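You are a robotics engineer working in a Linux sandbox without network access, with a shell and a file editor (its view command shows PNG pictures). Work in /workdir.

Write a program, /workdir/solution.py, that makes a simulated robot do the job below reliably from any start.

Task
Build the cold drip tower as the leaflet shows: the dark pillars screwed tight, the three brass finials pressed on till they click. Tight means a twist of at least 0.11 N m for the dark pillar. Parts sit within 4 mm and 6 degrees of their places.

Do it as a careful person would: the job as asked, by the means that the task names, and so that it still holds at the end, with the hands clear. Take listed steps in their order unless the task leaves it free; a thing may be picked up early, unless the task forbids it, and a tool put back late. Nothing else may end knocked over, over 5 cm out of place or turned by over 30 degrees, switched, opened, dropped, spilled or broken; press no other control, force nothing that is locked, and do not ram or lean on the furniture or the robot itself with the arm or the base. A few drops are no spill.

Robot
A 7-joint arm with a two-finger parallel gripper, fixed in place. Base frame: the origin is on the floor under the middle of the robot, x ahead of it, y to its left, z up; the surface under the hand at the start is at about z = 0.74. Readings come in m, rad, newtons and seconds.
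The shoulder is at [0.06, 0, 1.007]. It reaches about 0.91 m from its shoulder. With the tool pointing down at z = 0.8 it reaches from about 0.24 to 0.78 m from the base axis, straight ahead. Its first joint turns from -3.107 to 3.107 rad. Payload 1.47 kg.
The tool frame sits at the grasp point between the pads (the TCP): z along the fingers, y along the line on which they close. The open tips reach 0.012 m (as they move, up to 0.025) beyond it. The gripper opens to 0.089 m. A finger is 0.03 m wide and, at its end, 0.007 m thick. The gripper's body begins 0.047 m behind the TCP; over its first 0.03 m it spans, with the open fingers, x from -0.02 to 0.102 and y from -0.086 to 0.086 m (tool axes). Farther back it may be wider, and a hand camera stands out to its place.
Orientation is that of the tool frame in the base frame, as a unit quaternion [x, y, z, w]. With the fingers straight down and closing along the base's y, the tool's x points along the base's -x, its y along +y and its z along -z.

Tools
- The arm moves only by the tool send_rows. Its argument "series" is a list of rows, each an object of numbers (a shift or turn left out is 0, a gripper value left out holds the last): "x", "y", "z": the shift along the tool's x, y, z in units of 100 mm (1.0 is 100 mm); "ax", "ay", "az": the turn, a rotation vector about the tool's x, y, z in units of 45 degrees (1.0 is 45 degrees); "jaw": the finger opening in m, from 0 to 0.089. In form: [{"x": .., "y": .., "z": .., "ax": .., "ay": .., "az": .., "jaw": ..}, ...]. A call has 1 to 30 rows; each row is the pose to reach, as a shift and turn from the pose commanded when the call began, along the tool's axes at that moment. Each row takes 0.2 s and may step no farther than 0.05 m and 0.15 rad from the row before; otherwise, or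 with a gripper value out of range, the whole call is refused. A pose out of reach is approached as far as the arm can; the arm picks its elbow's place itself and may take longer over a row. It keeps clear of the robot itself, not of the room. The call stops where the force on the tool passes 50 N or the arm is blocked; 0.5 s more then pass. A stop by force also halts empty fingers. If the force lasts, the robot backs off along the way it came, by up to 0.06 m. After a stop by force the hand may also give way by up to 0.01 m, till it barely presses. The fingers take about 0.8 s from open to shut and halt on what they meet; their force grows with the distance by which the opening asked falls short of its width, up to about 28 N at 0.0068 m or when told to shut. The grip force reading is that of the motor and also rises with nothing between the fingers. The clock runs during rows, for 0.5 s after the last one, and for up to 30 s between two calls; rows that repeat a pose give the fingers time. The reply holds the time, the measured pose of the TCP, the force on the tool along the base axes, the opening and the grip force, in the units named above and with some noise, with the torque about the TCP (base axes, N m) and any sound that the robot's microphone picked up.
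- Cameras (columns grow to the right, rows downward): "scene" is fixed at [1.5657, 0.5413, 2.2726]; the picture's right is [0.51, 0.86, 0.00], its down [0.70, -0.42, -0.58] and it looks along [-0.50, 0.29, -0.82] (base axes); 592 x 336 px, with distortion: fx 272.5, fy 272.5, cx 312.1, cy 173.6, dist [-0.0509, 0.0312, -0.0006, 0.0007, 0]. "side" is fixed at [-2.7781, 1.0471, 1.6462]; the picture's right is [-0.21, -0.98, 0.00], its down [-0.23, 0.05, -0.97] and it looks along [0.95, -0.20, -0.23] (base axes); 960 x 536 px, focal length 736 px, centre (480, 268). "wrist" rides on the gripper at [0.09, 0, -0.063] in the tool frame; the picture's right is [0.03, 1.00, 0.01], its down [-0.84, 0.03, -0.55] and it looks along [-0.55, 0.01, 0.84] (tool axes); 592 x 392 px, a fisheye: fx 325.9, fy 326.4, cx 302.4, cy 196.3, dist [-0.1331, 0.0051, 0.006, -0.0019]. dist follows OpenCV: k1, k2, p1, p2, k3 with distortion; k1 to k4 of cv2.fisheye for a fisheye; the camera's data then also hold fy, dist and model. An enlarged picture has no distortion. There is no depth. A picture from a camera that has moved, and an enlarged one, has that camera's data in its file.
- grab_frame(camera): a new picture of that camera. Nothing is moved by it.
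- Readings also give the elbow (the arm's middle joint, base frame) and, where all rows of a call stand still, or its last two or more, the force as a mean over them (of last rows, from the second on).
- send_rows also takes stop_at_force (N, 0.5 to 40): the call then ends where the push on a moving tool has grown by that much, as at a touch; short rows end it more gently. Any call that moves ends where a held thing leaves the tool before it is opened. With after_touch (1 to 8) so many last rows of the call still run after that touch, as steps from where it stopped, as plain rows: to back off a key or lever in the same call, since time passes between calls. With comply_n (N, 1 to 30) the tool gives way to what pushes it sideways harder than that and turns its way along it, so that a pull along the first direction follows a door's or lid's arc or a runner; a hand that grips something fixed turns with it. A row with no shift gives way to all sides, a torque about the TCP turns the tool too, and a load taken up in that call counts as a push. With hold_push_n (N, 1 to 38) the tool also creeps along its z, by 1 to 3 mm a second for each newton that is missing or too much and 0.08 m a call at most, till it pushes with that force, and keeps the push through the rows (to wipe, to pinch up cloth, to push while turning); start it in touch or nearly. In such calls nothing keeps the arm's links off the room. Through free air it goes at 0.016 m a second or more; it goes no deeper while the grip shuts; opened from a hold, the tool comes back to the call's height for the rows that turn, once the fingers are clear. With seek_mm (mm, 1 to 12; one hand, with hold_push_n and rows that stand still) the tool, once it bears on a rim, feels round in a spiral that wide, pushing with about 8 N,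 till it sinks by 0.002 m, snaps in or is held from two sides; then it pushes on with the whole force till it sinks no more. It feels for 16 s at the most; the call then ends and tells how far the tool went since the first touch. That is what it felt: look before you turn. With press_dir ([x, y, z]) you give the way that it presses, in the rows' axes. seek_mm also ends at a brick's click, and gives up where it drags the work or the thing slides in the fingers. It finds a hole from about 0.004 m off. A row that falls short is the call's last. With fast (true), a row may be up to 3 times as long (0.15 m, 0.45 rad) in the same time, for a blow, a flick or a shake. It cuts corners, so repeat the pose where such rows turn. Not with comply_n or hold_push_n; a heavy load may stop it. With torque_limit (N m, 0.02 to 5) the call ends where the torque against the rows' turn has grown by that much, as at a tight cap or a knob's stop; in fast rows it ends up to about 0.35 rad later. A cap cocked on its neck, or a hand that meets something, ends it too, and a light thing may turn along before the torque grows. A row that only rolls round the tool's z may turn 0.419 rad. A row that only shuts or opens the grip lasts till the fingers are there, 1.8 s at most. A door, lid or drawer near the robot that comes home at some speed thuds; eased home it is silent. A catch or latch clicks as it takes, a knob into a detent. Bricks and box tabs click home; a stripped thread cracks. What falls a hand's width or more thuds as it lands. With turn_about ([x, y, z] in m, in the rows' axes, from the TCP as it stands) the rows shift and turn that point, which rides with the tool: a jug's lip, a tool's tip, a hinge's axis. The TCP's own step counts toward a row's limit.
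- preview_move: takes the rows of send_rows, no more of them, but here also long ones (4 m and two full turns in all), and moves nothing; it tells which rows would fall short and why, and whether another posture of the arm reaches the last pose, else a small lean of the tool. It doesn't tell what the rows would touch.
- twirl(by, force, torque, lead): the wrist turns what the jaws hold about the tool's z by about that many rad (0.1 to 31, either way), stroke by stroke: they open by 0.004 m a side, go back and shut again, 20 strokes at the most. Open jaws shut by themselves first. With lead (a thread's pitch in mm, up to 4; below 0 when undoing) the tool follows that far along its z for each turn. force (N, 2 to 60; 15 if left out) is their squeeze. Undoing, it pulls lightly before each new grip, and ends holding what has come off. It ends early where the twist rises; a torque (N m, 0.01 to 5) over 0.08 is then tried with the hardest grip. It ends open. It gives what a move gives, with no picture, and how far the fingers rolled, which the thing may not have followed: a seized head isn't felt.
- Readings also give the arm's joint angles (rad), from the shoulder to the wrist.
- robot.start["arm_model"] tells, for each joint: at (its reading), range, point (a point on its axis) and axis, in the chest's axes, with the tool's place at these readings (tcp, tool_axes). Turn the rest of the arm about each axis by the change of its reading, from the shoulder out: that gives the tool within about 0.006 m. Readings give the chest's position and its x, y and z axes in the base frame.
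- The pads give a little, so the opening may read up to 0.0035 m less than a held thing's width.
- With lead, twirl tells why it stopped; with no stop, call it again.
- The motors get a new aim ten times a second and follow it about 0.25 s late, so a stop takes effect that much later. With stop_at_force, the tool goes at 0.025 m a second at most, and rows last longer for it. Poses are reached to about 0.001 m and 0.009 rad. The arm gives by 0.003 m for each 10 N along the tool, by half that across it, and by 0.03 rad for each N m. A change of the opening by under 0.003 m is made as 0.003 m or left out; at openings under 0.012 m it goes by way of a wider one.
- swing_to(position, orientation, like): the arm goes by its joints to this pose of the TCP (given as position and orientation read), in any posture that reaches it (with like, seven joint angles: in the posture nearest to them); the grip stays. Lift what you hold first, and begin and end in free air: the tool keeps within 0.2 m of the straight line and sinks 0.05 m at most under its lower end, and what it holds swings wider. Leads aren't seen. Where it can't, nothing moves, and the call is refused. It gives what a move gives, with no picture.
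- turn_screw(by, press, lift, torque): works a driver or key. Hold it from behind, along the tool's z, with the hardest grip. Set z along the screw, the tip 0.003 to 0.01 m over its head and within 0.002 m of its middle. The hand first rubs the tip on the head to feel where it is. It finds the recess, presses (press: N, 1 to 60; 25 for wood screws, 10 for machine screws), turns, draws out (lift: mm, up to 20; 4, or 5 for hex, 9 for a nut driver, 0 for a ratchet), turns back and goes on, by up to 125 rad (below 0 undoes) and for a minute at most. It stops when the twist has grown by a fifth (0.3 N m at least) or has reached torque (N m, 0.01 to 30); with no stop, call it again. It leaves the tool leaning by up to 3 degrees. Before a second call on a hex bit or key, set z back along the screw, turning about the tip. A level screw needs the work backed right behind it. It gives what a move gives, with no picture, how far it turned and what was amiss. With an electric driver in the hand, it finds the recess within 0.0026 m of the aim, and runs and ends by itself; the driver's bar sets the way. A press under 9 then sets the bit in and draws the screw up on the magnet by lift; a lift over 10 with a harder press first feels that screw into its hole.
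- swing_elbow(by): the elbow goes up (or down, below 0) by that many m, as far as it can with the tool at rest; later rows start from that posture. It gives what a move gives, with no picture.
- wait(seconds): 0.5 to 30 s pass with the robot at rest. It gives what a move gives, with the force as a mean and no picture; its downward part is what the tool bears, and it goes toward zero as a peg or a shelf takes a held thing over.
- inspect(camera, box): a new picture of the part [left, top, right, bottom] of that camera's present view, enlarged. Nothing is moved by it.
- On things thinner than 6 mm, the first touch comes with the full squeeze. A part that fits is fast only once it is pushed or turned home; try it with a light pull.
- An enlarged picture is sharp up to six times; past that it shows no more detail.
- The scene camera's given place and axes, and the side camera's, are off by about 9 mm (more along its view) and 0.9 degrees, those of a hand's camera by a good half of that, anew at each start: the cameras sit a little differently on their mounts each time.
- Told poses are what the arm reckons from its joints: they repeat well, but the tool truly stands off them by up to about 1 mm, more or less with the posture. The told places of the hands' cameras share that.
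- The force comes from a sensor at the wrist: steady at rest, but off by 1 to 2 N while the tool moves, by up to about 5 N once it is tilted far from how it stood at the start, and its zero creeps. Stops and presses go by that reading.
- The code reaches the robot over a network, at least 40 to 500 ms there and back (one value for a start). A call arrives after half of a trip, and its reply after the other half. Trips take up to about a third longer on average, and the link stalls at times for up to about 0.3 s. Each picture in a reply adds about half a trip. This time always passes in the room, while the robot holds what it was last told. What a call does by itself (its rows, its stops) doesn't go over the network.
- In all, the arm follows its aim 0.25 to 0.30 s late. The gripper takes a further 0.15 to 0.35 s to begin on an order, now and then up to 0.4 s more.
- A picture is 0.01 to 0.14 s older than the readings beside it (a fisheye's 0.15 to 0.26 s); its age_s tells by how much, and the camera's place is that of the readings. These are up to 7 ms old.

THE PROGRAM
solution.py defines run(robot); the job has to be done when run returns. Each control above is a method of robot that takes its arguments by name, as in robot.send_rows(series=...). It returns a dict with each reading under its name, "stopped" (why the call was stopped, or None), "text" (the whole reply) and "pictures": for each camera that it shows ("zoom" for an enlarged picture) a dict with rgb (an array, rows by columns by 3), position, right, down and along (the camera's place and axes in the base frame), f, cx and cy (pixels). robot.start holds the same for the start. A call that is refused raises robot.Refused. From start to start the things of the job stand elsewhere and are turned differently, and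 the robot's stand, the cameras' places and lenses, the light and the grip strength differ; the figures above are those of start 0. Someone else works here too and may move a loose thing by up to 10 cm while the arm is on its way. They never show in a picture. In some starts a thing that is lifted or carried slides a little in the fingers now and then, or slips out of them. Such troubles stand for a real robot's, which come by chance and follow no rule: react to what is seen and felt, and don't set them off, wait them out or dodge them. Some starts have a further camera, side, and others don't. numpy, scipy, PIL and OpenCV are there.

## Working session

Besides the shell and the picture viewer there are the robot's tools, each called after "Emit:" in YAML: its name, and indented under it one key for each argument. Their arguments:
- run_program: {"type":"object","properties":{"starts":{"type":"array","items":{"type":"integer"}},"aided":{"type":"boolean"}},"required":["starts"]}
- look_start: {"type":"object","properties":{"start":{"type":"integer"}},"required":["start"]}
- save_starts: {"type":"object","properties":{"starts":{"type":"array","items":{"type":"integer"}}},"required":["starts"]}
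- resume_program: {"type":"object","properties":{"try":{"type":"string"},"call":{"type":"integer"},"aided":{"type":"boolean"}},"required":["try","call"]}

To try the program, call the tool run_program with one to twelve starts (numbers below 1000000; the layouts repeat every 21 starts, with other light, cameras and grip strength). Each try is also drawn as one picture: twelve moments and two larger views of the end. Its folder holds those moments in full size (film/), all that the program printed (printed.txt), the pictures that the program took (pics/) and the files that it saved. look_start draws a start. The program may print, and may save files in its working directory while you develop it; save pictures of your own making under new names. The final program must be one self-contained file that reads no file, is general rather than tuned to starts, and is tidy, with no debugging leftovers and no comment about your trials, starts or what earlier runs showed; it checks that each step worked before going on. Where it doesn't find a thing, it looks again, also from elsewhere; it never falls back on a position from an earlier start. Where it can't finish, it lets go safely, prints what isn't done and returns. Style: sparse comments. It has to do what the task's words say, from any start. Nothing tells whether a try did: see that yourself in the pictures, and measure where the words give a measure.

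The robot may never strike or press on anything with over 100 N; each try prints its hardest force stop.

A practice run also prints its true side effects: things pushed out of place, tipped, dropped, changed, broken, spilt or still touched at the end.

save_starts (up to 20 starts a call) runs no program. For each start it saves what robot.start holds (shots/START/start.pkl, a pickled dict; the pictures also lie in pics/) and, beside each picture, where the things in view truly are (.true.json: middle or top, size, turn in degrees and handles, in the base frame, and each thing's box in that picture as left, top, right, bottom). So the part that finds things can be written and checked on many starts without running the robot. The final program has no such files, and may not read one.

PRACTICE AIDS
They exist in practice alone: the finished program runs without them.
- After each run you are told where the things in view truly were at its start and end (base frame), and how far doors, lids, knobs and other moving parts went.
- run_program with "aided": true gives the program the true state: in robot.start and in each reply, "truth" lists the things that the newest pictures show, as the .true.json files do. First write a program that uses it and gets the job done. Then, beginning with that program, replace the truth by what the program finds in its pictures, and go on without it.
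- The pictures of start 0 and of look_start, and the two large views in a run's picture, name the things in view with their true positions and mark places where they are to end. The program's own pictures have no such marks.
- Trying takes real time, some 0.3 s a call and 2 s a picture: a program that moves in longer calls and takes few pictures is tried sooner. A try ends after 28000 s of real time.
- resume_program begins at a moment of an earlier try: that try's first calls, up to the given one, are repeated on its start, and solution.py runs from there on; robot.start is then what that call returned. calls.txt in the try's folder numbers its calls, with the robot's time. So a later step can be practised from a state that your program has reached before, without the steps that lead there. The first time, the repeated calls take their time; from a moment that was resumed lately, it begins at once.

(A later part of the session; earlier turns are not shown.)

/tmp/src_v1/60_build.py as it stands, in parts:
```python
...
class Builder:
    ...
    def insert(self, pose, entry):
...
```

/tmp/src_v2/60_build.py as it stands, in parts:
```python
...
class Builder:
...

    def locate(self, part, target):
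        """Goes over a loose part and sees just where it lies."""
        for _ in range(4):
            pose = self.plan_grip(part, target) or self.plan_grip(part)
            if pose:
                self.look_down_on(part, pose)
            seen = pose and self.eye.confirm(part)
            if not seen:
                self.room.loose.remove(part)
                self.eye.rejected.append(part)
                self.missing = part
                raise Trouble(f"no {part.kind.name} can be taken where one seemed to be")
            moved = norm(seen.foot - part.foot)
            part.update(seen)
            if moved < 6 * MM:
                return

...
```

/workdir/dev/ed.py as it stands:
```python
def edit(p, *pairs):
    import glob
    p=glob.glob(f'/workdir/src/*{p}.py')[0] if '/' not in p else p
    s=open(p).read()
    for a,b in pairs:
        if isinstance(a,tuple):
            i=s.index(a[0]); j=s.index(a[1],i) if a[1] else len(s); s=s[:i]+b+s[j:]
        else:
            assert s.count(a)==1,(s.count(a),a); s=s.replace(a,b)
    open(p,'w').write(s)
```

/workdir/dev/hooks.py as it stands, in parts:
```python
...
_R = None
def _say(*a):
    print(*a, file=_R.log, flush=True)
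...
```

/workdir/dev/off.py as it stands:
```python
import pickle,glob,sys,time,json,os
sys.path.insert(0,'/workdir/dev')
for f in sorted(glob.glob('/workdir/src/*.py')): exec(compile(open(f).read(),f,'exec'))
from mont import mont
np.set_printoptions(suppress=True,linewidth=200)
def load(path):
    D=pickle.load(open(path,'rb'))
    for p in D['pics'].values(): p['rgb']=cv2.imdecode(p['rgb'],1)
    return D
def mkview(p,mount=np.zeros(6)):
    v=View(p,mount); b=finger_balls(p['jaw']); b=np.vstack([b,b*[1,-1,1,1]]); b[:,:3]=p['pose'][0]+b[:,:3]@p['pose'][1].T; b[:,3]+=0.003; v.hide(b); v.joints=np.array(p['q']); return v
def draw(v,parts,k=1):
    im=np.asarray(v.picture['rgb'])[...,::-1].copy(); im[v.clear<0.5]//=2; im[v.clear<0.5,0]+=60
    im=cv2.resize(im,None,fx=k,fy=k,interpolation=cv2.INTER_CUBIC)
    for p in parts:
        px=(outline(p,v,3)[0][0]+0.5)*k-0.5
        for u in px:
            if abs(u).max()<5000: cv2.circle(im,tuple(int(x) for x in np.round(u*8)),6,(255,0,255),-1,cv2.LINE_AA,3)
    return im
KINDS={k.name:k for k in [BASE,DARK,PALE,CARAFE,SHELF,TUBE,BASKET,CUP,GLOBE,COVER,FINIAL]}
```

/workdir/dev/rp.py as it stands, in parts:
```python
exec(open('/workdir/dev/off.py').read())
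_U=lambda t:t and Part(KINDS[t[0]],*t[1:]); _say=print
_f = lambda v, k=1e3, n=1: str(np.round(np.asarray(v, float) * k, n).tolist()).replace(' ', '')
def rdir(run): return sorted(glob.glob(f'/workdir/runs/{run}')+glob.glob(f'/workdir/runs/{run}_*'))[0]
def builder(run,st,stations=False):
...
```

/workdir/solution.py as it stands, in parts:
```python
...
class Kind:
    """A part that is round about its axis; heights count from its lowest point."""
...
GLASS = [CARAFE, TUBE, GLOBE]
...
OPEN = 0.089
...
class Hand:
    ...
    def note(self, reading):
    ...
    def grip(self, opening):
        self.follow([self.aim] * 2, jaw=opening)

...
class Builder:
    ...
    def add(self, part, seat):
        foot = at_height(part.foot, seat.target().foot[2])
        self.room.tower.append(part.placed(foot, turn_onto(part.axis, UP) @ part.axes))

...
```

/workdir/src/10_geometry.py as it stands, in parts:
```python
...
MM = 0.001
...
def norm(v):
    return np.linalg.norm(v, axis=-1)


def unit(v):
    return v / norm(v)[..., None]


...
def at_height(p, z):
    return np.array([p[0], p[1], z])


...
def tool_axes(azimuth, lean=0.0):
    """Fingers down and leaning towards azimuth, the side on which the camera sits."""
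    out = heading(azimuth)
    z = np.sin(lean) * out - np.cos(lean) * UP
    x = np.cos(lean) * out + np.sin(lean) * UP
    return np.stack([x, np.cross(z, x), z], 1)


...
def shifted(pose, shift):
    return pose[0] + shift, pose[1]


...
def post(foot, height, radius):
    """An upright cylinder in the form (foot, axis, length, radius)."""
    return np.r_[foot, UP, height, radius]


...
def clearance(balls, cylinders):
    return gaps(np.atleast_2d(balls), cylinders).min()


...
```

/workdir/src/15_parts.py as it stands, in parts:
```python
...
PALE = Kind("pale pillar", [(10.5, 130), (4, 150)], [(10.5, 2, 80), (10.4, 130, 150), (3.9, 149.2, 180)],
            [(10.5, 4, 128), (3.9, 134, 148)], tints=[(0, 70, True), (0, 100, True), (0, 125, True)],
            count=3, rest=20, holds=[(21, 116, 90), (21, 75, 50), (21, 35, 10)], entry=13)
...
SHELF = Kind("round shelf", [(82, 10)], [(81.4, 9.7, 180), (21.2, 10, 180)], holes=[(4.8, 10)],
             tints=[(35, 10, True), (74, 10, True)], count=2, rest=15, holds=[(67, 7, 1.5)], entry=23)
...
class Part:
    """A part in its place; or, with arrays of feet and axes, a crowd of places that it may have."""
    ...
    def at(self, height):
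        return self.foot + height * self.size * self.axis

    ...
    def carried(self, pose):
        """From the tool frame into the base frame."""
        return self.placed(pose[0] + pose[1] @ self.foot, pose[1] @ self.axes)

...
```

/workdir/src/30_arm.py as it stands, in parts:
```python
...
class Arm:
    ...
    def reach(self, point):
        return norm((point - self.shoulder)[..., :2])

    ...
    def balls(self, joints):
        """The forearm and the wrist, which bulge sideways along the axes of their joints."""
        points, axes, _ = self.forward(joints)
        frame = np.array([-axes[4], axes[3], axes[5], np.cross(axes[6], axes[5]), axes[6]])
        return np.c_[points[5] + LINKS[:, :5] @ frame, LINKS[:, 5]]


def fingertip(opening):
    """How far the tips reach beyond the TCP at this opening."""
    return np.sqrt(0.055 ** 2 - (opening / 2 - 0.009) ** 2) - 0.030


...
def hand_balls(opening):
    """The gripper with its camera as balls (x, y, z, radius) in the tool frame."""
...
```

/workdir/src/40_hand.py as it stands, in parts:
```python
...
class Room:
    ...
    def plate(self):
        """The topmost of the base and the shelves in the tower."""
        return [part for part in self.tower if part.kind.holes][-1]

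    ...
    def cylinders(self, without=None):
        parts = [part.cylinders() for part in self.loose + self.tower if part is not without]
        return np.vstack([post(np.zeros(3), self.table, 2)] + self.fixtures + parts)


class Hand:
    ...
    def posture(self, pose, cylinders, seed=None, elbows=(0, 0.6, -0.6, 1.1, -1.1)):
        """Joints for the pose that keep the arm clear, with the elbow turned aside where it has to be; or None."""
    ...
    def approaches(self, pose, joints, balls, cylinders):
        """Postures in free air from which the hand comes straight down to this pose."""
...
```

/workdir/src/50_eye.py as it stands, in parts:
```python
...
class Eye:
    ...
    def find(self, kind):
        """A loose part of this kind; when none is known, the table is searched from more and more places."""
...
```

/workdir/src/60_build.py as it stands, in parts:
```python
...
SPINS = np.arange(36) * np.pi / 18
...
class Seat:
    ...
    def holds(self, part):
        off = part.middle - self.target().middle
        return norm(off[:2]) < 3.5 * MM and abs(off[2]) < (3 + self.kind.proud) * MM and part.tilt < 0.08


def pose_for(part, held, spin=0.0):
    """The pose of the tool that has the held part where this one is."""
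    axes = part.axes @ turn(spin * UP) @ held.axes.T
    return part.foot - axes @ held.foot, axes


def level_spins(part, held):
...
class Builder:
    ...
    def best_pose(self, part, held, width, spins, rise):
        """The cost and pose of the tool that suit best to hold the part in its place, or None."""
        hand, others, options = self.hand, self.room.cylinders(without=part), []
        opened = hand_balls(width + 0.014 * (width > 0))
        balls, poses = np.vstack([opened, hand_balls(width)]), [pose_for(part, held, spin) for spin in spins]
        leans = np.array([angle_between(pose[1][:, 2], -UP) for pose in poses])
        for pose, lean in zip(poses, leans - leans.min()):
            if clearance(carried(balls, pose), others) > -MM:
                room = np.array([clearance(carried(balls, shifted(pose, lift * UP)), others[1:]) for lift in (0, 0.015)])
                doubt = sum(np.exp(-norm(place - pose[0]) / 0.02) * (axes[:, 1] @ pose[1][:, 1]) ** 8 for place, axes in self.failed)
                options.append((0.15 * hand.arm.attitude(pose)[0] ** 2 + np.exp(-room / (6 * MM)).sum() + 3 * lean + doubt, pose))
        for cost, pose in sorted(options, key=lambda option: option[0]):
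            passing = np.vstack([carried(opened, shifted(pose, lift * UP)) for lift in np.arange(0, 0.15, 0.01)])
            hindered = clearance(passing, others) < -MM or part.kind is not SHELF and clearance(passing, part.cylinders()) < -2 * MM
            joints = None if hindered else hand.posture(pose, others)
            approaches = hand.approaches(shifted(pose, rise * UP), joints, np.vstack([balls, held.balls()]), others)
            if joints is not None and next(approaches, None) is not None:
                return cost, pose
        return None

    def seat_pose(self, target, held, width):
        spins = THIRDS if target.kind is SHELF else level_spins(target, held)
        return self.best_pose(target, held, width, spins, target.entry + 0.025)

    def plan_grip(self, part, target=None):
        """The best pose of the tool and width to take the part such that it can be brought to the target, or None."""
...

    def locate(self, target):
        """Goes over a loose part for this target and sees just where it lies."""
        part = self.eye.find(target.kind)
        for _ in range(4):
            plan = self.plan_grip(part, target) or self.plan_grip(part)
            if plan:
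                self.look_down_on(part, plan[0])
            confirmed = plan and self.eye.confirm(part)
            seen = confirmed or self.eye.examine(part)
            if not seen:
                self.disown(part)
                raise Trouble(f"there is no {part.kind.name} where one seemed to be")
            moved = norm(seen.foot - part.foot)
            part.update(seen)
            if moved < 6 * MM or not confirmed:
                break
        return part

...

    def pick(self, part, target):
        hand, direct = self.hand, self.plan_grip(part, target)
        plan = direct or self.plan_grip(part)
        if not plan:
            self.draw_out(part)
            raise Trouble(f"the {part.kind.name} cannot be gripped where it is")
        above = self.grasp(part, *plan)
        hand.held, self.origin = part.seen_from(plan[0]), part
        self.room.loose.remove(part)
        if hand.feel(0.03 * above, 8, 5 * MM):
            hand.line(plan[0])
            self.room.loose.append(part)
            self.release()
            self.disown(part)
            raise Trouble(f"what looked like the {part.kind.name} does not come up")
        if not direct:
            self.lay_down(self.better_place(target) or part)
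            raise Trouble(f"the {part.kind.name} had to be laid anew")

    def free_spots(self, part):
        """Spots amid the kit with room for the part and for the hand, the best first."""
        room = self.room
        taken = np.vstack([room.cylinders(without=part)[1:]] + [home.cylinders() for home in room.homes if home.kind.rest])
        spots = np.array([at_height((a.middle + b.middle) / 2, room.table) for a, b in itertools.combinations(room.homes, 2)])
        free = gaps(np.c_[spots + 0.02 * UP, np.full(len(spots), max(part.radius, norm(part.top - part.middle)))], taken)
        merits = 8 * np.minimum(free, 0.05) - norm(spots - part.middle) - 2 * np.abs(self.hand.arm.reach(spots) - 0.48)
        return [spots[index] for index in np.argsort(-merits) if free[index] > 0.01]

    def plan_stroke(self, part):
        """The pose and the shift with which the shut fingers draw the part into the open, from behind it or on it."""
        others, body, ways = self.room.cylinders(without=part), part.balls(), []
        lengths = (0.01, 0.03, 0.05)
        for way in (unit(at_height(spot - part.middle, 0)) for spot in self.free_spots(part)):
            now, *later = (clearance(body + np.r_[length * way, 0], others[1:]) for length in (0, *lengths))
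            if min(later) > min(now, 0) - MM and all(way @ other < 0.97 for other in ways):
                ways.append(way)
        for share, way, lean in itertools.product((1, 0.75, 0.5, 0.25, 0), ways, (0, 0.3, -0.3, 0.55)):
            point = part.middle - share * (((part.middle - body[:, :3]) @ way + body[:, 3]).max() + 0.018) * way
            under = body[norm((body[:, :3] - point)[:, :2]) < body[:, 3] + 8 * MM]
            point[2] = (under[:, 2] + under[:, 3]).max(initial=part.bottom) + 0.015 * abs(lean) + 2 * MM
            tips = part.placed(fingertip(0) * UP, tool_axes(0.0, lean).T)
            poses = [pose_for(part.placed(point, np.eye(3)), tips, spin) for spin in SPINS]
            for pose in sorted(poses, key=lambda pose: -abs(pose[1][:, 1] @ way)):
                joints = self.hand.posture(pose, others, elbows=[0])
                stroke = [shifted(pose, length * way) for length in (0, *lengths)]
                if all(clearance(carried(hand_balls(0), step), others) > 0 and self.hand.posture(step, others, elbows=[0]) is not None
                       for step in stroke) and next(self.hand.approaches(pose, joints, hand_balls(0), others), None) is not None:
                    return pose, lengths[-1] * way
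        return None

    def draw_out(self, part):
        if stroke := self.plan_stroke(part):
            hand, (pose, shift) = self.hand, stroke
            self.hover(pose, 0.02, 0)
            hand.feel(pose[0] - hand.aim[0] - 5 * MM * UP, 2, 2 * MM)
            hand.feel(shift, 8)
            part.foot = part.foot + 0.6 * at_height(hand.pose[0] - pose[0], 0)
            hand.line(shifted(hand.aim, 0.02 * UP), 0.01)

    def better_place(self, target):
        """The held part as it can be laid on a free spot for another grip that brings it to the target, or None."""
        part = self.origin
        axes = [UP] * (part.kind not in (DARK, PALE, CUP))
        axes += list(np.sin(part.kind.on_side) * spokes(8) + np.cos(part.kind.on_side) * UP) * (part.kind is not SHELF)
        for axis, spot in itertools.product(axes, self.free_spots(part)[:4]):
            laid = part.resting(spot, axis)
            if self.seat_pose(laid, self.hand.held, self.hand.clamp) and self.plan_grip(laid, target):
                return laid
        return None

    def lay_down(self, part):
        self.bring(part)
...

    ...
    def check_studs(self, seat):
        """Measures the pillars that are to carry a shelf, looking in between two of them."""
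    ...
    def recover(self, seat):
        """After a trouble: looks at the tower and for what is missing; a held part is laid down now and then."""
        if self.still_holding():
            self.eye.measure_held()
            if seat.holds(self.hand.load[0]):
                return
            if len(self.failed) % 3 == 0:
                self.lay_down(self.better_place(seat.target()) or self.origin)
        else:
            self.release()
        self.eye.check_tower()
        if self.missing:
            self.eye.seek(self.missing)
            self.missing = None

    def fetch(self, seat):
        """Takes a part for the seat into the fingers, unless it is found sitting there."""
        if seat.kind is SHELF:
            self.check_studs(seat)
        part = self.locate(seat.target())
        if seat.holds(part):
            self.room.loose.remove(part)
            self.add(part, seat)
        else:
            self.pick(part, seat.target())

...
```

View /tmp/a.png

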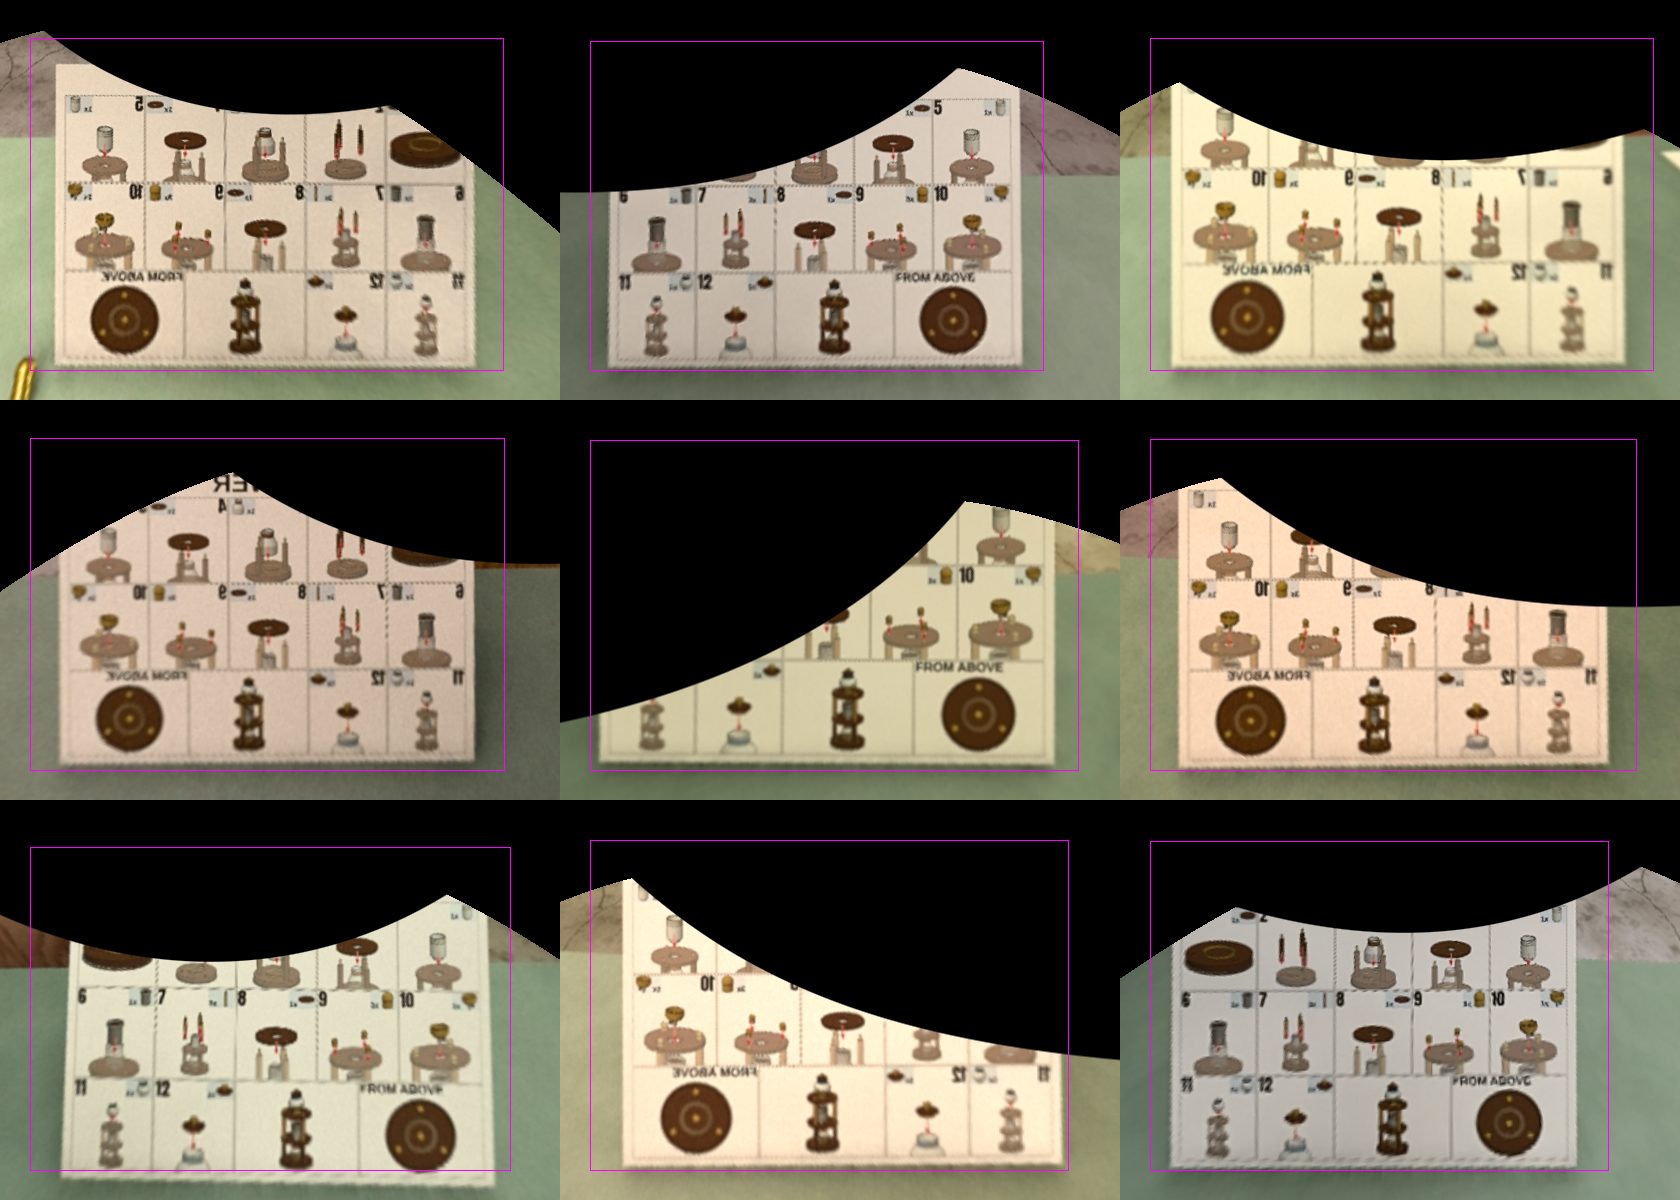

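```bash
cd /workdir && time python3 dev/t_map.py 60 028_start14:14 028_start12:16 028_start10:13 028_start11:9 028_start5:11 028_start8:15
```

```text
028_start14:14 brass finial {'none': 27, 'elbow': 12, 'rake': 9, 'top': 4, 'grip': 8} 13.5
028_start12:16 glass globe {'grip': 55, 'top': 1, 'elbow': 1, 'rake': 3} 1.0
028_start10:13 brass finial {'rake': 1, 'elbow': 22, 'grip': 31, 'none': 3, 'top': 3} 7.2
028_start11:9 pale pillar {'elbow': 7, 'grip': 15, 'none': 33, 'rake': 5} 4.5
028_start5:11 round shelf {'grip': 59, 'elbow': 1} 0.1
028_start8:15 brass drip cup {'grip': 41, 'top': 6, 'elbow': 8, 'rake': 5} 8.6
real	4m46.975s
user	4m47.001s
sys	0m0.084s
```

View /tmp/a.png

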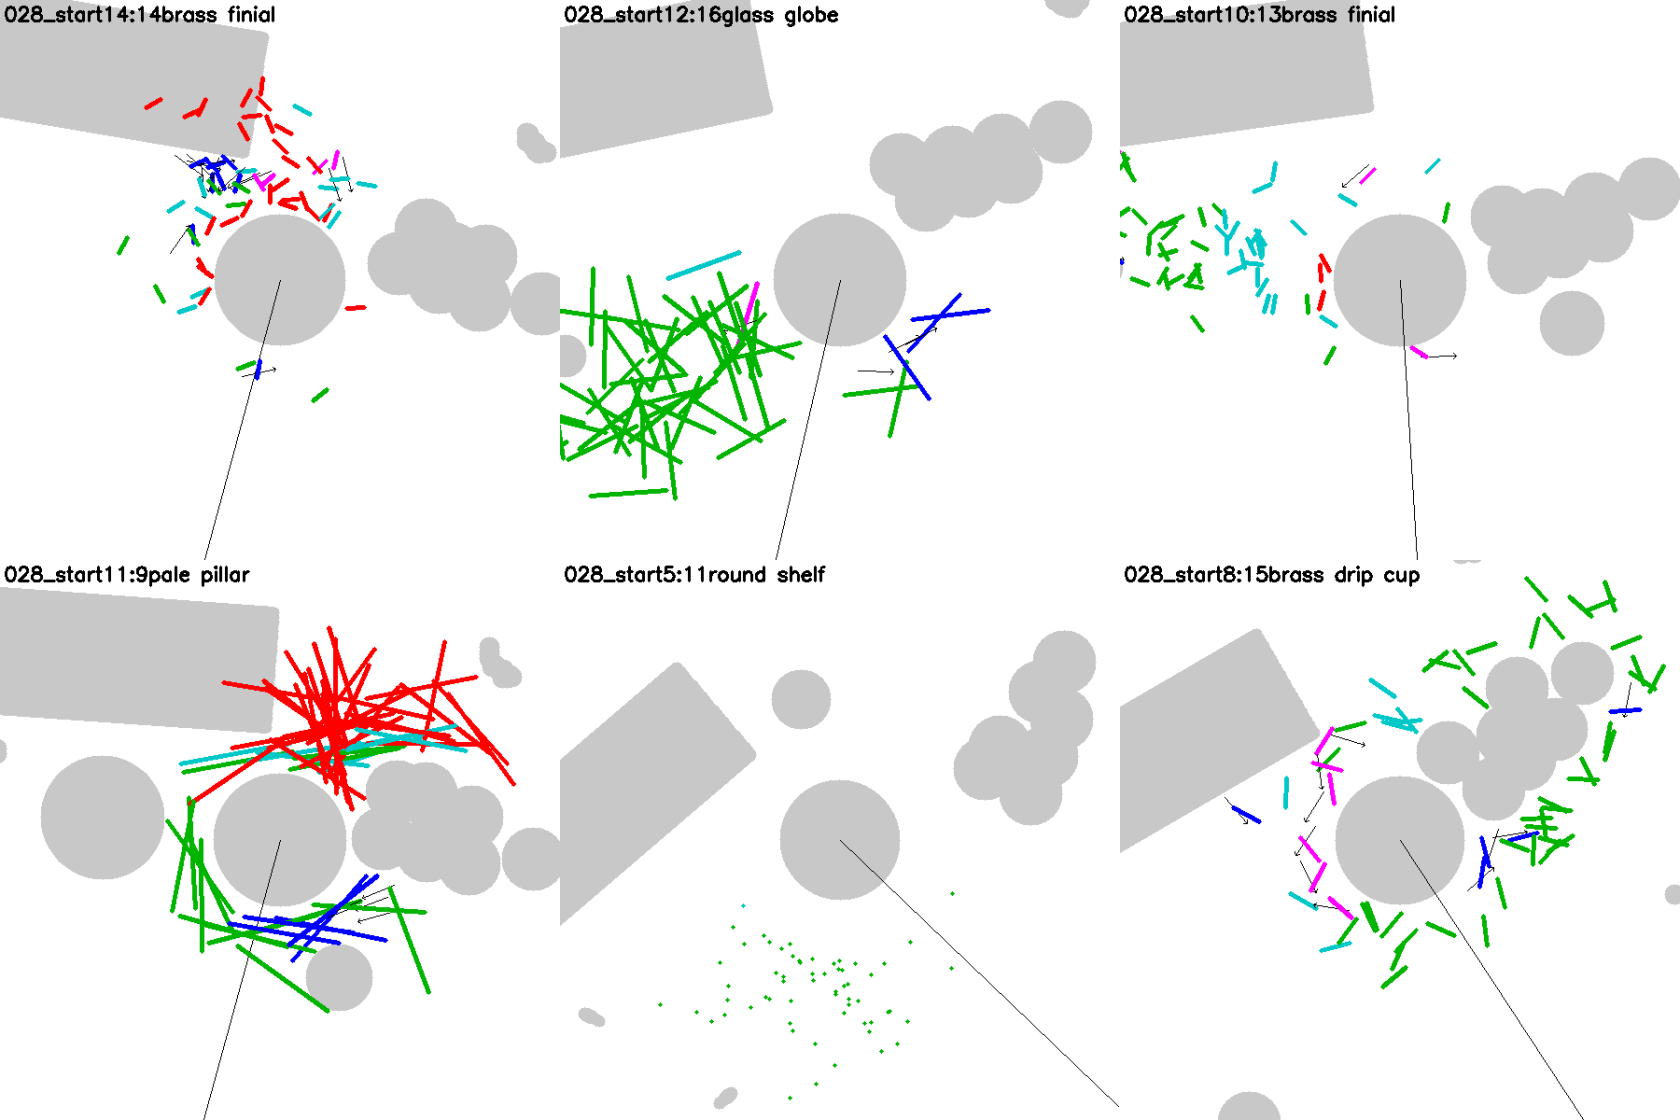

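```bash
cd /workdir && cat > /tmp/e.py <<'E'
import sys; sys.path.insert(0,'/workdir/dev')
from ed import edit
edit('build',("                return cost, pose\n","                return cost + abs(joints[2]), pose\n"),
(('    def locate(','        for _ in range(4)'),'''    def locate(self, part, target):
        """Goes over a loose part for this target and sees just where it lies."""
'''),("                break\n        return part\n","                break\n"),
(('    def pick(','        plan = direct or'),'''    def pick(self, part, target, aside=False):
        """Lifts the part; where that grip will not bring it to the target, it is laid down elsewhere."""
        hand, direct = self.hand, not aside and self.plan_grip(part, target)
'''),
(("        merits = 8 *","        return [spots"),'''        forearms = spots + np.linspace(0, 0.5, 6)[:, None, None] * (self.hand.arm.shoulder - spots)
        merits = 8 * np.minimum(free, 0.05) + 3 * norm((forearms - room.plate.foot)[..., :2]).min(0, initial=0.25)
        merits -= norm(spots - part.middle) + 2 * np.abs(self.hand.arm.reach(spots) - 0.48)
'''),
(('    def plan_stroke(','    def draw_out('),'''    def overshadowed(self, part):
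        """Whether the finished tower would keep the arm from the part."""
        base = self.room.tower[0]
        self.room.fixtures.append(post(base.foot, 320 * base.size, base.radius + 0.01))
        plan = self.plan_grip(part)
        self.room.fixtures.pop()
        return not plan

    def plan_stroke(self, part):
        """The pose and the shift with which the shut fingers draw the part into the open, from behind it or on it."""
        hand, others, body, fingers = self.hand, self.room.cylinders(without=part), part.balls(), hand_balls(0)
        lengths, ways = (0, 0.01, 0.03, 0.05), []
        for way in (unit(at_height(spot - part.middle, 0)) for spot in self.free_spots(part)):
            now, *later = (clearance(body + np.r_[length * way, 0], others[1:]) for length in lengths)
            if min(later) > min(now, 0) - 3 * MM and all(way @ other < 0.95 for other in ways):
                ways.append(way)
        for share, lean, way in itertools.product((1, 0.6, 0.3, 0), (0, 0.3, -0.3, 0.6, 0.9), ways[:5]):
            point = part.middle - share * (((part.middle - body[:, :3]) @ way + body[:, 3]).max() + 0.018) * way
            under = body[norm((body[:, :3] - point)[:, :2]) < body[:, 3] + 8 * MM]
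            point[2] = (under[:, 2] + under[:, 3]).max(initial=max(part.bottom, self.room.table)) + 0.015 * abs(lean) + 2 * MM
            tools = sorted((tool_axes(spin, lean) for spin in SPINS[::2]), key=lambda axes: -abs(axes[:, 1] @ way))
            for pose in ((point - fingertip(0) * axes[:, 2], axes) for axes in tools):
                stroke = [shifted(pose, length * way) for length in lengths]
                clear = all(clearance(carried(fingers, step), others) > 0 for step in stroke)
                joints = hand.posture(pose, others) if clear else None
                if (joints is not None and hand.posture(stroke[-1], others, joints) is not None
                        and next(hand.approaches(pose, joints, fingers, others), None) is not None):
                    return pose, lengths[-1] * way
        return None

'''),("            if self.seat_pose(laid, self.hand.held, self.hand.clamp) and self.plan_grip(laid, target):",
"            if self.seat_pose(laid, hand.held, hand.clamp) and not self.overshadowed(laid) and self.plan_grip(laid, target):"),
("        part = self.origin\n","        hand, part = self.hand, self.origin\n"),
(('    def fetch(','        if seat.holds(part):'),'''    def clear_the_way(self):
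        """Moves a part aside that would be out of reach behind the tower."""
        for part in self.room.loose:
            if not part.kind.rest and self.overshadowed(part) and self.plan_grip(part):
                target = Part(part.kind, part.size, self.room.tower[0].at(290))
                self.locate(part, target)
                self.pick(part, target, aside=True)

    def fetch(self, seat):
        """Takes a part for the seat into the fingers, unless it is found sitting there."""
        if seat.kind is PALE and seat.hole == 0 and len(self.failed) < 5:
            self.clear_the_way()
        if seat.kind is SHELF:
            self.check_studs(seat)
        part = self.eye.find(seat.kind)
        self.locate(part, seat.target())
'''),("            if len(self.failed) % 3 == 0:\n                self.lay_down(self.better_place(seat.target()) or self.origin)",
"            if self.origin.kind is not seat.kind or len(self.failed) % 3 == 0:\n                self.lay_down(self.better_place(seat.target()) or self.origin)"))
E
python3 /tmp/e.py; sed -n '/def best_pose/,/def hover/p' src/60_build.py | head -5; cat > /tmp/t8.py <<'E'
exec(open('/workdir/dev/rp.py').read())
for r in ['028_start14','028_start10','028_start11','028_start12','028_start5','028_start8','026_start18','026_start2','026_start15','026_start4','025_start3','025_start9']:
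  for st in (1,8):
    if not os.path.exists(rdir(r)+f'/state{st}.pkl'): continue
    b=builder(r,st); t0=time.time()
    for f in b.room.fixtures[:25]: f[:3]+=0.02*f[3:6]; f[6]-=0.04
    print(r,st,[(p.kind.name,_f(p.middle,1e3,0),bool(b.plan_grip(p)),bool(b.plan_stroke(p))) for p in b.room.loose if b.overshadowed(p)],round(time.time()-t0,1))
E
python3 /tmp/t8.py
```

```text
    def best_pose(self, part, held, width, spins, rise):
        """The cost and pose of the tool that suit best to hold the part in its place, or None."""
        hand, others, options = self.hand, self.room.cylinders(without=part), []
        opened = hand_balls(width + 0.014 * (width > 0))
        balls, poses = np.vstack([opened, hand_balls(width)]), [pose_for(part, held, spin) for spin in spins]
028_start14 1 [('brass finial', '[680.0,-69.0,746.0]', False, True)] 3.4
028_start14 8 [('brass finial', '[680.0,-69.0,746.0]', False, True)] 0.5
028_start10 1 [] 1.1
028_start10 8 [] 0.4
028_start11 1 [] 1.0
028_start11 8 [] 0.7
028_start12 1 [] 3.2
028_start12 8 [] 1.5
028_start5 1 [] 2.0
028_start5 8 [] 1.8
028_start8 1 [] 1.2
028_start8 8 [] 0.7
026_start18 1 [('brass drip cup', '[566.0,-652.0,783.0]', False, False)] 7.2
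026_start18 8 [] 2.2
026_start2 1 [] 1.3
026_start15 1 [] 0.9
026_start15 8 [] 0.4
026_start4 1 [('brass finial', '[455.0,212.0,745.0]', False, True)] 1.5
026_start4 8 [] 1.0
025_start3 1 [] 2.9
025_start3 8 [] 2.5
025_start9 1 [('brass finial', '[286.0,252.0,740.0]', False, True)] 1.3
025_start9 8 [] 0.7
```

```bash
cd /workdir && cat > /tmp/e.py <<'E'
import sys; sys.path.insert(0,'/workdir/dev')
from ed import edit
edit('parts',('INSERT = Kind','TOWER = Kind("tower", [(92, 320)], [])\nINSERT = Kind'))
edit('build',(('''        base = self.room.tower[0]
        self.room.fixtures.append''','        return not plan'),'''        room, base = self.room, self.room.tower[0]
        loose, room.loose = room.loose, [Part(TOWER, base.size, base.foot)]
        plan, room.loose = self.plan_grip(part), loose
'''),("self.overshadowed(part) and self.plan_grip(part):","self.overshadowed(part):"))
E
python3 /tmp/e.py; cat > dev/drops.py <<'E'

# ======== practice: open the fingers somewhere on the way
_rng = np.random.default_rng(int(time.time())); _left = [None]; _dropped = set()
_put = Builder.put
def _putting(s, seat):
    k = len(s.room.tower)
    _left[0] = int(_rng.integers(0, 36)) if k not in _dropped and _rng.random() < _DROP else None; _dropped.add(k)
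    try: return _put(s, seat)
    finally: _left[0] = None
Builder.put = _putting
_follow = Hand.follow
def _following(s, poses, jaw=None, **k):
    if _left[0] is None or not s.held or traceback.extract_stack()[-2].name != 'travel': return _follow(s, poses, jaw, **k)
    n = _left[0]
    if s.held.kind in GLASS: n = min([n] + [max(i - 2, 0) for i, p in enumerate(poses) if s.held.carried(p).bottom > s.room.table + 0.1])
    if n >= len(poses): _left[0] -= len(poses); return _follow(s, poses, jaw, **k)
    _left[0] = None; poses = poses + poses[-1:] * 3; first = max(0, n - 24)
    if first: _follow(s, poses[:first])
    rows = s.rows(poses[first:n + 3]); rows[n - first]['jaw'] = min(OPEN, s.opening + 0.01)
    s.note(_R.send_rows(series=rows)); _say('  DROP'); s.grip(min(OPEN, s.opening + 0.02)); s.grip(0)
    return False
Hand.follow = _following
E
cat > dev/mk.sh <<'E'
#!/bin/bash
# [DROP=p] mk.sh LAST [try step]
cd /workdir
R=None; [ -n "$2" ] && R="'/workdir/runs/$2/state$3.pkl'" && grep "^STEP $3 " runs/$2/log.txt
( cat src/*.py; echo; echo "_LAST=$1; _RESUME=$R; _DROP=${DROP:-0}"; cat dev/hooks.py; [ -n "$DROP" ] && cat dev/drops.py ) > solution.py; python3 -c "exec(open('solution.py').read())"
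E
cat > dev/s.sh <<'E'
#!/bin/bash
python3 /workdir/dev/sm.py "$@" | sed "s/'//g; s/\.0\([],]\)/\1/g; s/<send_rows[^>]*held thing[^>]*>//g; s/TROUBLE/T/g; s/examine/ex/g; s/ the / /g; s/\(brass\|glass\|round\|coffee\|drip\) //g; s/, / /g; s/ -> /→/g"
E
chmod +x dev/s.sh; dev/mk.sh 20
```

```text
(no output)
```

Emit:
run_program:
  starts: [14,17,19,7,13]
  aided: true

```text
start 14: the program ran to its end; ended at 1414 s after 603 calls; force stops 0; side effects: none; picture: runs/029_start14/film.png
truly, at the start (base frame, m): tower base middle [0.506, -0.12, 0.756], turned 151.0 degrees; glass carafe middle [0.361, -0.036, 0.786], turned -90.0 degrees; round shelf middle [0.386, 0.146, 0.756], turned -45.0 degrees; round shelf middle [0.574, 0.108, 0.756], turned -56.0 degrees; glass tube middle [0.213, -0.409, 0.782], turned -7.0 degrees; coffee basket middle [0.683, -0.237, 0.774], turned -111.0 degrees; pale pillar middle [0.575, -0.328, 0.838], turned -156.0 degrees; pale pillar middle [0.542, -0.364, 0.838], turned 103.0 degrees; pale pillar middle [0.539, -0.413, 0.838], turned 162.0 degrees; brass drip cup middle [0.471, -0.494, 0.789], turned 85.0 degrees; glass globe middle [0.632, 0.388, 0.792], turned -155.0 degrees; globe cover middle [0.394, 0.327, 0.755], turned 129.0 degrees; dark pillar middle [0.527, -0.289, 0.822], turned 46.0 degrees; dark pillar middle [0.501, -0.347, 0.822], turned 126.0 degrees; dark pillar middle [0.476, -0.404, 0.822], turned -100.0 degrees; brass finial middle [0.54, 0.307, 0.747], turned -78.0 degrees
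truly, at the end (base frame, m): tower base middle [0.506, -0.12, 0.756], turned 151.0 degrees; glass carafe middle [0.506, -0.12, 0.815], turned -110.0 degrees; round shelf middle [0.505, -0.119, 0.886], turned -89.0 degrees; round shelf middle [0.505, -0.119, 1.033], turned -89.0 degrees; glass tube middle [0.506, -0.119, 0.923], turned 43.0 degrees; coffee basket middle [0.505, -0.119, 0.941], turned -111.0 degrees; pale pillar middle [0.574, -0.118, 0.97], turned 174.0 degrees; pale pillar middle [0.469, -0.06, 0.97], turned 173.0 degrees; pale pillar middle [0.472, -0.18, 0.97], turned -179.0 degrees; brass drip cup middle [0.471, -0.494, 0.789], turned 85.0 degrees; glass globe middle [0.632, 0.388, 0.792], turned -155.0 degrees; globe cover middle [0.394, 0.327, 0.755], turned 129.0 degrees; dark pillar middle [0.575, -0.118, 0.831], turned -95.0 degrees; dark pillar middle [0.47, -0.06, 0.831], turned -19.0 degrees; dark pillar middle [0.472, -0.18, 0.831], turned 82.0 degrees; brass finial middle [0.574, -0.118, 1.051], turned 100.0 degrees
Stopped: a finger met something on the way to the brass finial. Not done: brass finial, brass finial, brass drip cup, glass globe, globe cover.

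start 17: the program ran to its end; ended at 1198 s after 534 calls; force stops 0; side effects: none; picture: runs/029_start17/film.png
truly, at the start (base frame, m): tower base middle [0.504, -0.163, 0.767], turned -91.0 degrees; glass carafe middle [0.507, 0.327, 0.796], turned -99.0 degrees; round shelf middle [0.425, 0.094, 0.768], turned 175.0 degrees; round shelf middle [0.604, 0.056, 0.768], turned -53.0 degrees; glass tube middle [0.313, -0.227, 0.792], turned 64.0 degrees; coffee basket middle [0.692, -0.377, 0.785], turned -100.0 degrees; pale pillar middle [0.477, -0.363, 0.846], turned 169.0 degrees; pale pillar middle [0.478, -0.404, 0.846], turned 61.0 degrees; pale pillar middle [0.428, -0.473, 0.846], turned -40.0 degrees; brass drip cup middle [0.388, -0.523, 0.799], turned 150.0 degrees; glass globe middle [0.263, -0.454, 0.801], turned 68.0 degrees; globe cover middle [0.663, 0.333, 0.766], turned -167.0 degrees; dark pillar middle [0.42, -0.321, 0.831], turned 56.0 degrees; dark pillar middle [0.402, -0.378, 0.831], turned -25.0 degrees; dark pillar middle [0.384, -0.436, 0.831], turned -109.0 degrees; brass finial middle [0.661, 0.237, 0.759], turned -13.0 degrees
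truly, at the end (base frame, m): tower base middle [0.503, -0.162, 0.767], turned -91.0 degrees; glass carafe middle [0.503, -0.162, 0.824], turned -138.0 degrees; round shelf middle [0.503, -0.162, 0.892], turned 149.0 degrees; round shelf middle [0.503, -0.162, 1.033], turned -91.0 degrees; glass tube middle [0.502, -0.163, 0.928], turned 85.0 degrees; coffee basket middle [0.503, -0.162, 0.946], turned -90.0 degrees; pale pillar middle [0.569, -0.164, 0.973], turned -131.0 degrees; pale pillar middle [0.471, -0.104, 0.973], turned 101.0 degrees; pale pillar middle [0.468, -0.219, 0.973], turned -19.0 degrees; brass drip cup middle [0.502, -0.162, 1.029], turned -173.0 degrees; glass globe middle [0.502, -0.162, 1.094], turned 119.0 degrees; globe cover middle [0.502, -0.162, 1.154], turned 144.0 degrees; dark pillar middle [0.569, -0.164, 0.839], turned 22.0 degrees; dark pillar middle [0.468, -0.219, 0.839], turned -24.0 degrees; dark pillar middle [0.471, -0.104, 0.839], turned -74.0 degrees; brass finial middle [0.471, -0.103, 1.051], turned 158.0 degrees
The tower is built.

start 19: the program ran to its end; ended at 1268 s after 542 calls; force stops 0; side effects: none; picture: runs/029_start19/film.png
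truly, at the start (base frame, m): tower base middle [0.499, -0.069, 0.756], turned -107.0 degrees; glass carafe middle [0.354, -0.133, 0.786], turned 108.0 degrees; round shelf middle [0.344, 0.192, 0.758], turned 63.0 degrees; round shelf middle [0.514, 0.235, 0.758], turned -32.0 degrees; glass tube middle [0.29, -0.321, 0.783], turned 102.0 degrees; coffee basket middle [0.376, -0.261, 0.775], turned -163.0 degrees; pale pillar middle [0.627, -0.261, 0.838], turned 58.0 degrees; pale pillar middle [0.606, -0.306, 0.838], turned -148.0 degrees; pale pillar middle [0.608, -0.387, 0.838], turned -151.0 degrees; brass drip cup middle [0.563, -0.438, 0.789], turned 69.0 degrees; glass globe middle [0.263, 0.385, 0.792], turned -36.0 degrees; globe cover middle [0.543, 0.431, 0.755], turned 60.0 degrees; dark pillar middle [0.575, -0.226, 0.823], turned 23.0 degrees; dark pillar middle [0.562, -0.288, 0.823], turned -165.0 degrees; dark pillar middle [0.549, -0.349, 0.823], turned 66.0 degrees; brass finial middle [0.468, 0.393, 0.748], turned 143.0 degrees
truly, at the end (base frame, m): tower base middle [0.497, -0.069, 0.756], turned -107.0 degrees; glass carafe middle [0.497, -0.069, 0.816], turned 118.0 degrees; round shelf middle [0.497, -0.069, 0.886], turned 13.0 degrees; round shelf middle [0.497, -0.069, 1.033], turned -107.0 degrees; glass tube middle [0.498, -0.069, 0.923], turned 143.0 degrees; coffee basket middle [0.497, -0.07, 0.942], turned -133.0 degrees; pale pillar middle [0.482, -0.001, 0.971], turned 78.0 degrees; pale pillar middle [0.563, -0.09, 0.971], turned -68.0 degrees; pale pillar middle [0.446, -0.116, 0.971], turned -131.0 degrees; brass drip cup middle [0.499, -0.07, 1.029], turned 66.0 degrees; glass globe middle [0.498, -0.07, 1.096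], turned -107.0 degrees; globe cover middle [0.498, -0.07, 1.159], turned 10.0 degrees; dark pillar middle [0.482, -0.001, 0.831], turned -120.0 degrees; dark pillar middle [0.446, -0.116, 0.831], turned -117.0 degrees; dark pillar middle [0.563, -0.09, 0.831], turned -114.0 degrees; brass finial middle [0.563, -0.09, 1.051], turned -114.0 degrees
The tower is built.

start 7: the program ran to its end; ended at 1374 s after 618 calls; force stops 0; side effects: none; picture: runs/029_start7/film.png
truly, at the start (base frame, m): tower base middle [0.548, -0.189, 0.753], turned 84.0 degrees; glass carafe middle [0.396, -0.403, 0.78], turned 84.0 degrees; round shelf middle [0.391, 0.115, 0.755], turned -123.0 degrees; round shelf middle [0.574, 0.075, 0.755], turned -49.0 degrees; glass tube middle [0.332, -0.095, 0.777], turned -175.0 degrees; coffee basket middle [0.29, -0.223, 0.77], turned 54.0 degrees; pale pillar middle [0.537, -0.355, 0.828], turned 170.0 degrees; pale pillar middle [0.553, -0.385, 0.828], turned 72.0 degrees; pale pillar middle [0.58, -0.478, 0.828], turned 34.0 degrees; brass drip cup middle [0.563, -0.545, 0.783], turned -87.0 degrees; glass globe middle [0.438, 0.255, 0.786], turned -112.0 degrees; globe cover middle [0.623, 0.352, 0.752], turned 18.0 degrees; dark pillar middle [0.491, -0.365, 0.813], turned -29.0 degrees; dark pillar middle [0.504, -0.421, 0.813], turned 46.0 degrees; dark pillar middle [0.518, -0.477, 0.813], turned -108.0 degrees; brass finial middle [0.313, 0.261, 0.745], turned -16.0 degrees
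truly, at the end (base frame, m): tower base middle [0.548, -0.188, 0.753], turned 84.0 degrees; glass carafe middle [0.549, -0.189, 0.807], turned 124.0 degrees; round shelf middle [0.548, -0.188, 0.871], turned -155.0 degrees; round shelf middle [0.549, -0.189, 1.005], turned -36.0 degrees; glass tube middle [0.549, -0.189, 0.905], turned -178.0 degrees; coffee basket middle [0.55, -0.188, 0.922], turned 74.0 degrees; pale pillar middle [0.486, -0.182, 0.948], turned -150.0 degrees; pale pillar middle [0.585, -0.137, 0.948], turned 85.0 degrees; pale pillar middle [0.575, -0.246, 0.948], turned 44.0 degrees; brass drip cup middle [0.55, -0.189, 1.002], turned -46.0 degrees; glass globe middle [0.551, -0.189, 1.062], turned -163.0 degrees; globe cover middle [0.551, -0.19, 1.12], turned -34.0 degrees; dark pillar middle [0.585, -0.137, 0.821], turned 22.0 degrees; dark pillar middle [0.486, -0.182, 0.821], turned 165.0 degrees; dark pillar middle [0.575, -0.246, 0.821], turned -63.0 degrees; brass finial middle [0.585, -0.137, 1.022], turned -116.0 degrees
The tower is built.

start 13: the program ran to its end; ended at 1151 s after 501 calls; force stops 0; side effects: none; picture: runs/029_start13/film.png
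truly, at the start (base frame, m): tower base middle [0.573, -0.08, 0.766], turned 99.0 degrees; glass carafe middle [0.35, 0.312, 0.797], turned -156.0 degrees; round shelf middle [0.386, 0.13, 0.765], turned -71.0 degrees; round shelf middle [0.586, 0.132, 0.765], turned -42.0 degrees; glass tube middle [0.334, -0.442, 0.793], turned -34.0 degrees; coffee basket middle [0.354, -0.217, 0.785], turned -115.0 degrees; pale pillar middle [0.692, -0.314, 0.85], turned -1.0 degrees; pale pillar middle [0.675, -0.372, 0.85], turned -161.0 degrees; pale pillar middle [0.646, -0.414, 0.85], turned 176.0 degrees; brass drip cup middle [0.601, -0.49, 0.8], turned -22.0 degrees; glass globe middle [0.466, -0.288, 0.803], turned 11.0 degrees; globe cover middle [0.544, 0.382, 0.765], turned -31.0 degrees; dark pillar middle [0.652, -0.277, 0.834], turned -147.0 degrees; dark pillar middle [0.628, -0.337, 0.834], turned -154.0 degrees; dark pillar middle [0.603, -0.397, 0.834], turned 109.0 degrees; brass finial middle [0.65, 0.324, 0.757], turned 3.0 degrees
truly, at the end (base frame, m): tower base middle [0.572, -0.079, 0.766], turned 100.0 degrees; glass carafe middle [0.572, -0.079, 0.827], turned 164.0 degrees; round shelf middle [0.572, -0.079, 1.051], turned -141.0 degrees; round shelf middle [0.573, -0.079, 0.9], turned -21.0 degrees; glass tube middle [0.573, -0.078, 0.938], turned 15.0 degrees; coffee basket middle [0.574, -0.078, 0.957], turned -88.0 degrees; pale pillar middle [0.502, -0.091, 0.987], turned 19.0 degrees; pale pillar middle [0.598, -0.013, 0.987], turned -94.0 degrees; pale pillar middle [0.618, -0.134, 0.987], turned -164.0 degrees; brass drip cup middle [0.573, -0.079, 1.047], turned 7.0 degrees; glass globe middle [0.572, -0.079, 1.115], turned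 41.0 degrees; globe cover middle [0.572, -0.079, 1.18], turned -81.0 degrees; dark pillar middle [0.502, -0.091, 0.843], turned -110.0 degrees; dark pillar middle [0.597, -0.013, 0.843], turned -120.0 degrees; dark pillar middle [0.618, -0.134, 0.843], turned 153.0 degrees; brass finial middle [0.598, -0.013, 1.07], turned 167.0 degrees
The tower is built.
```

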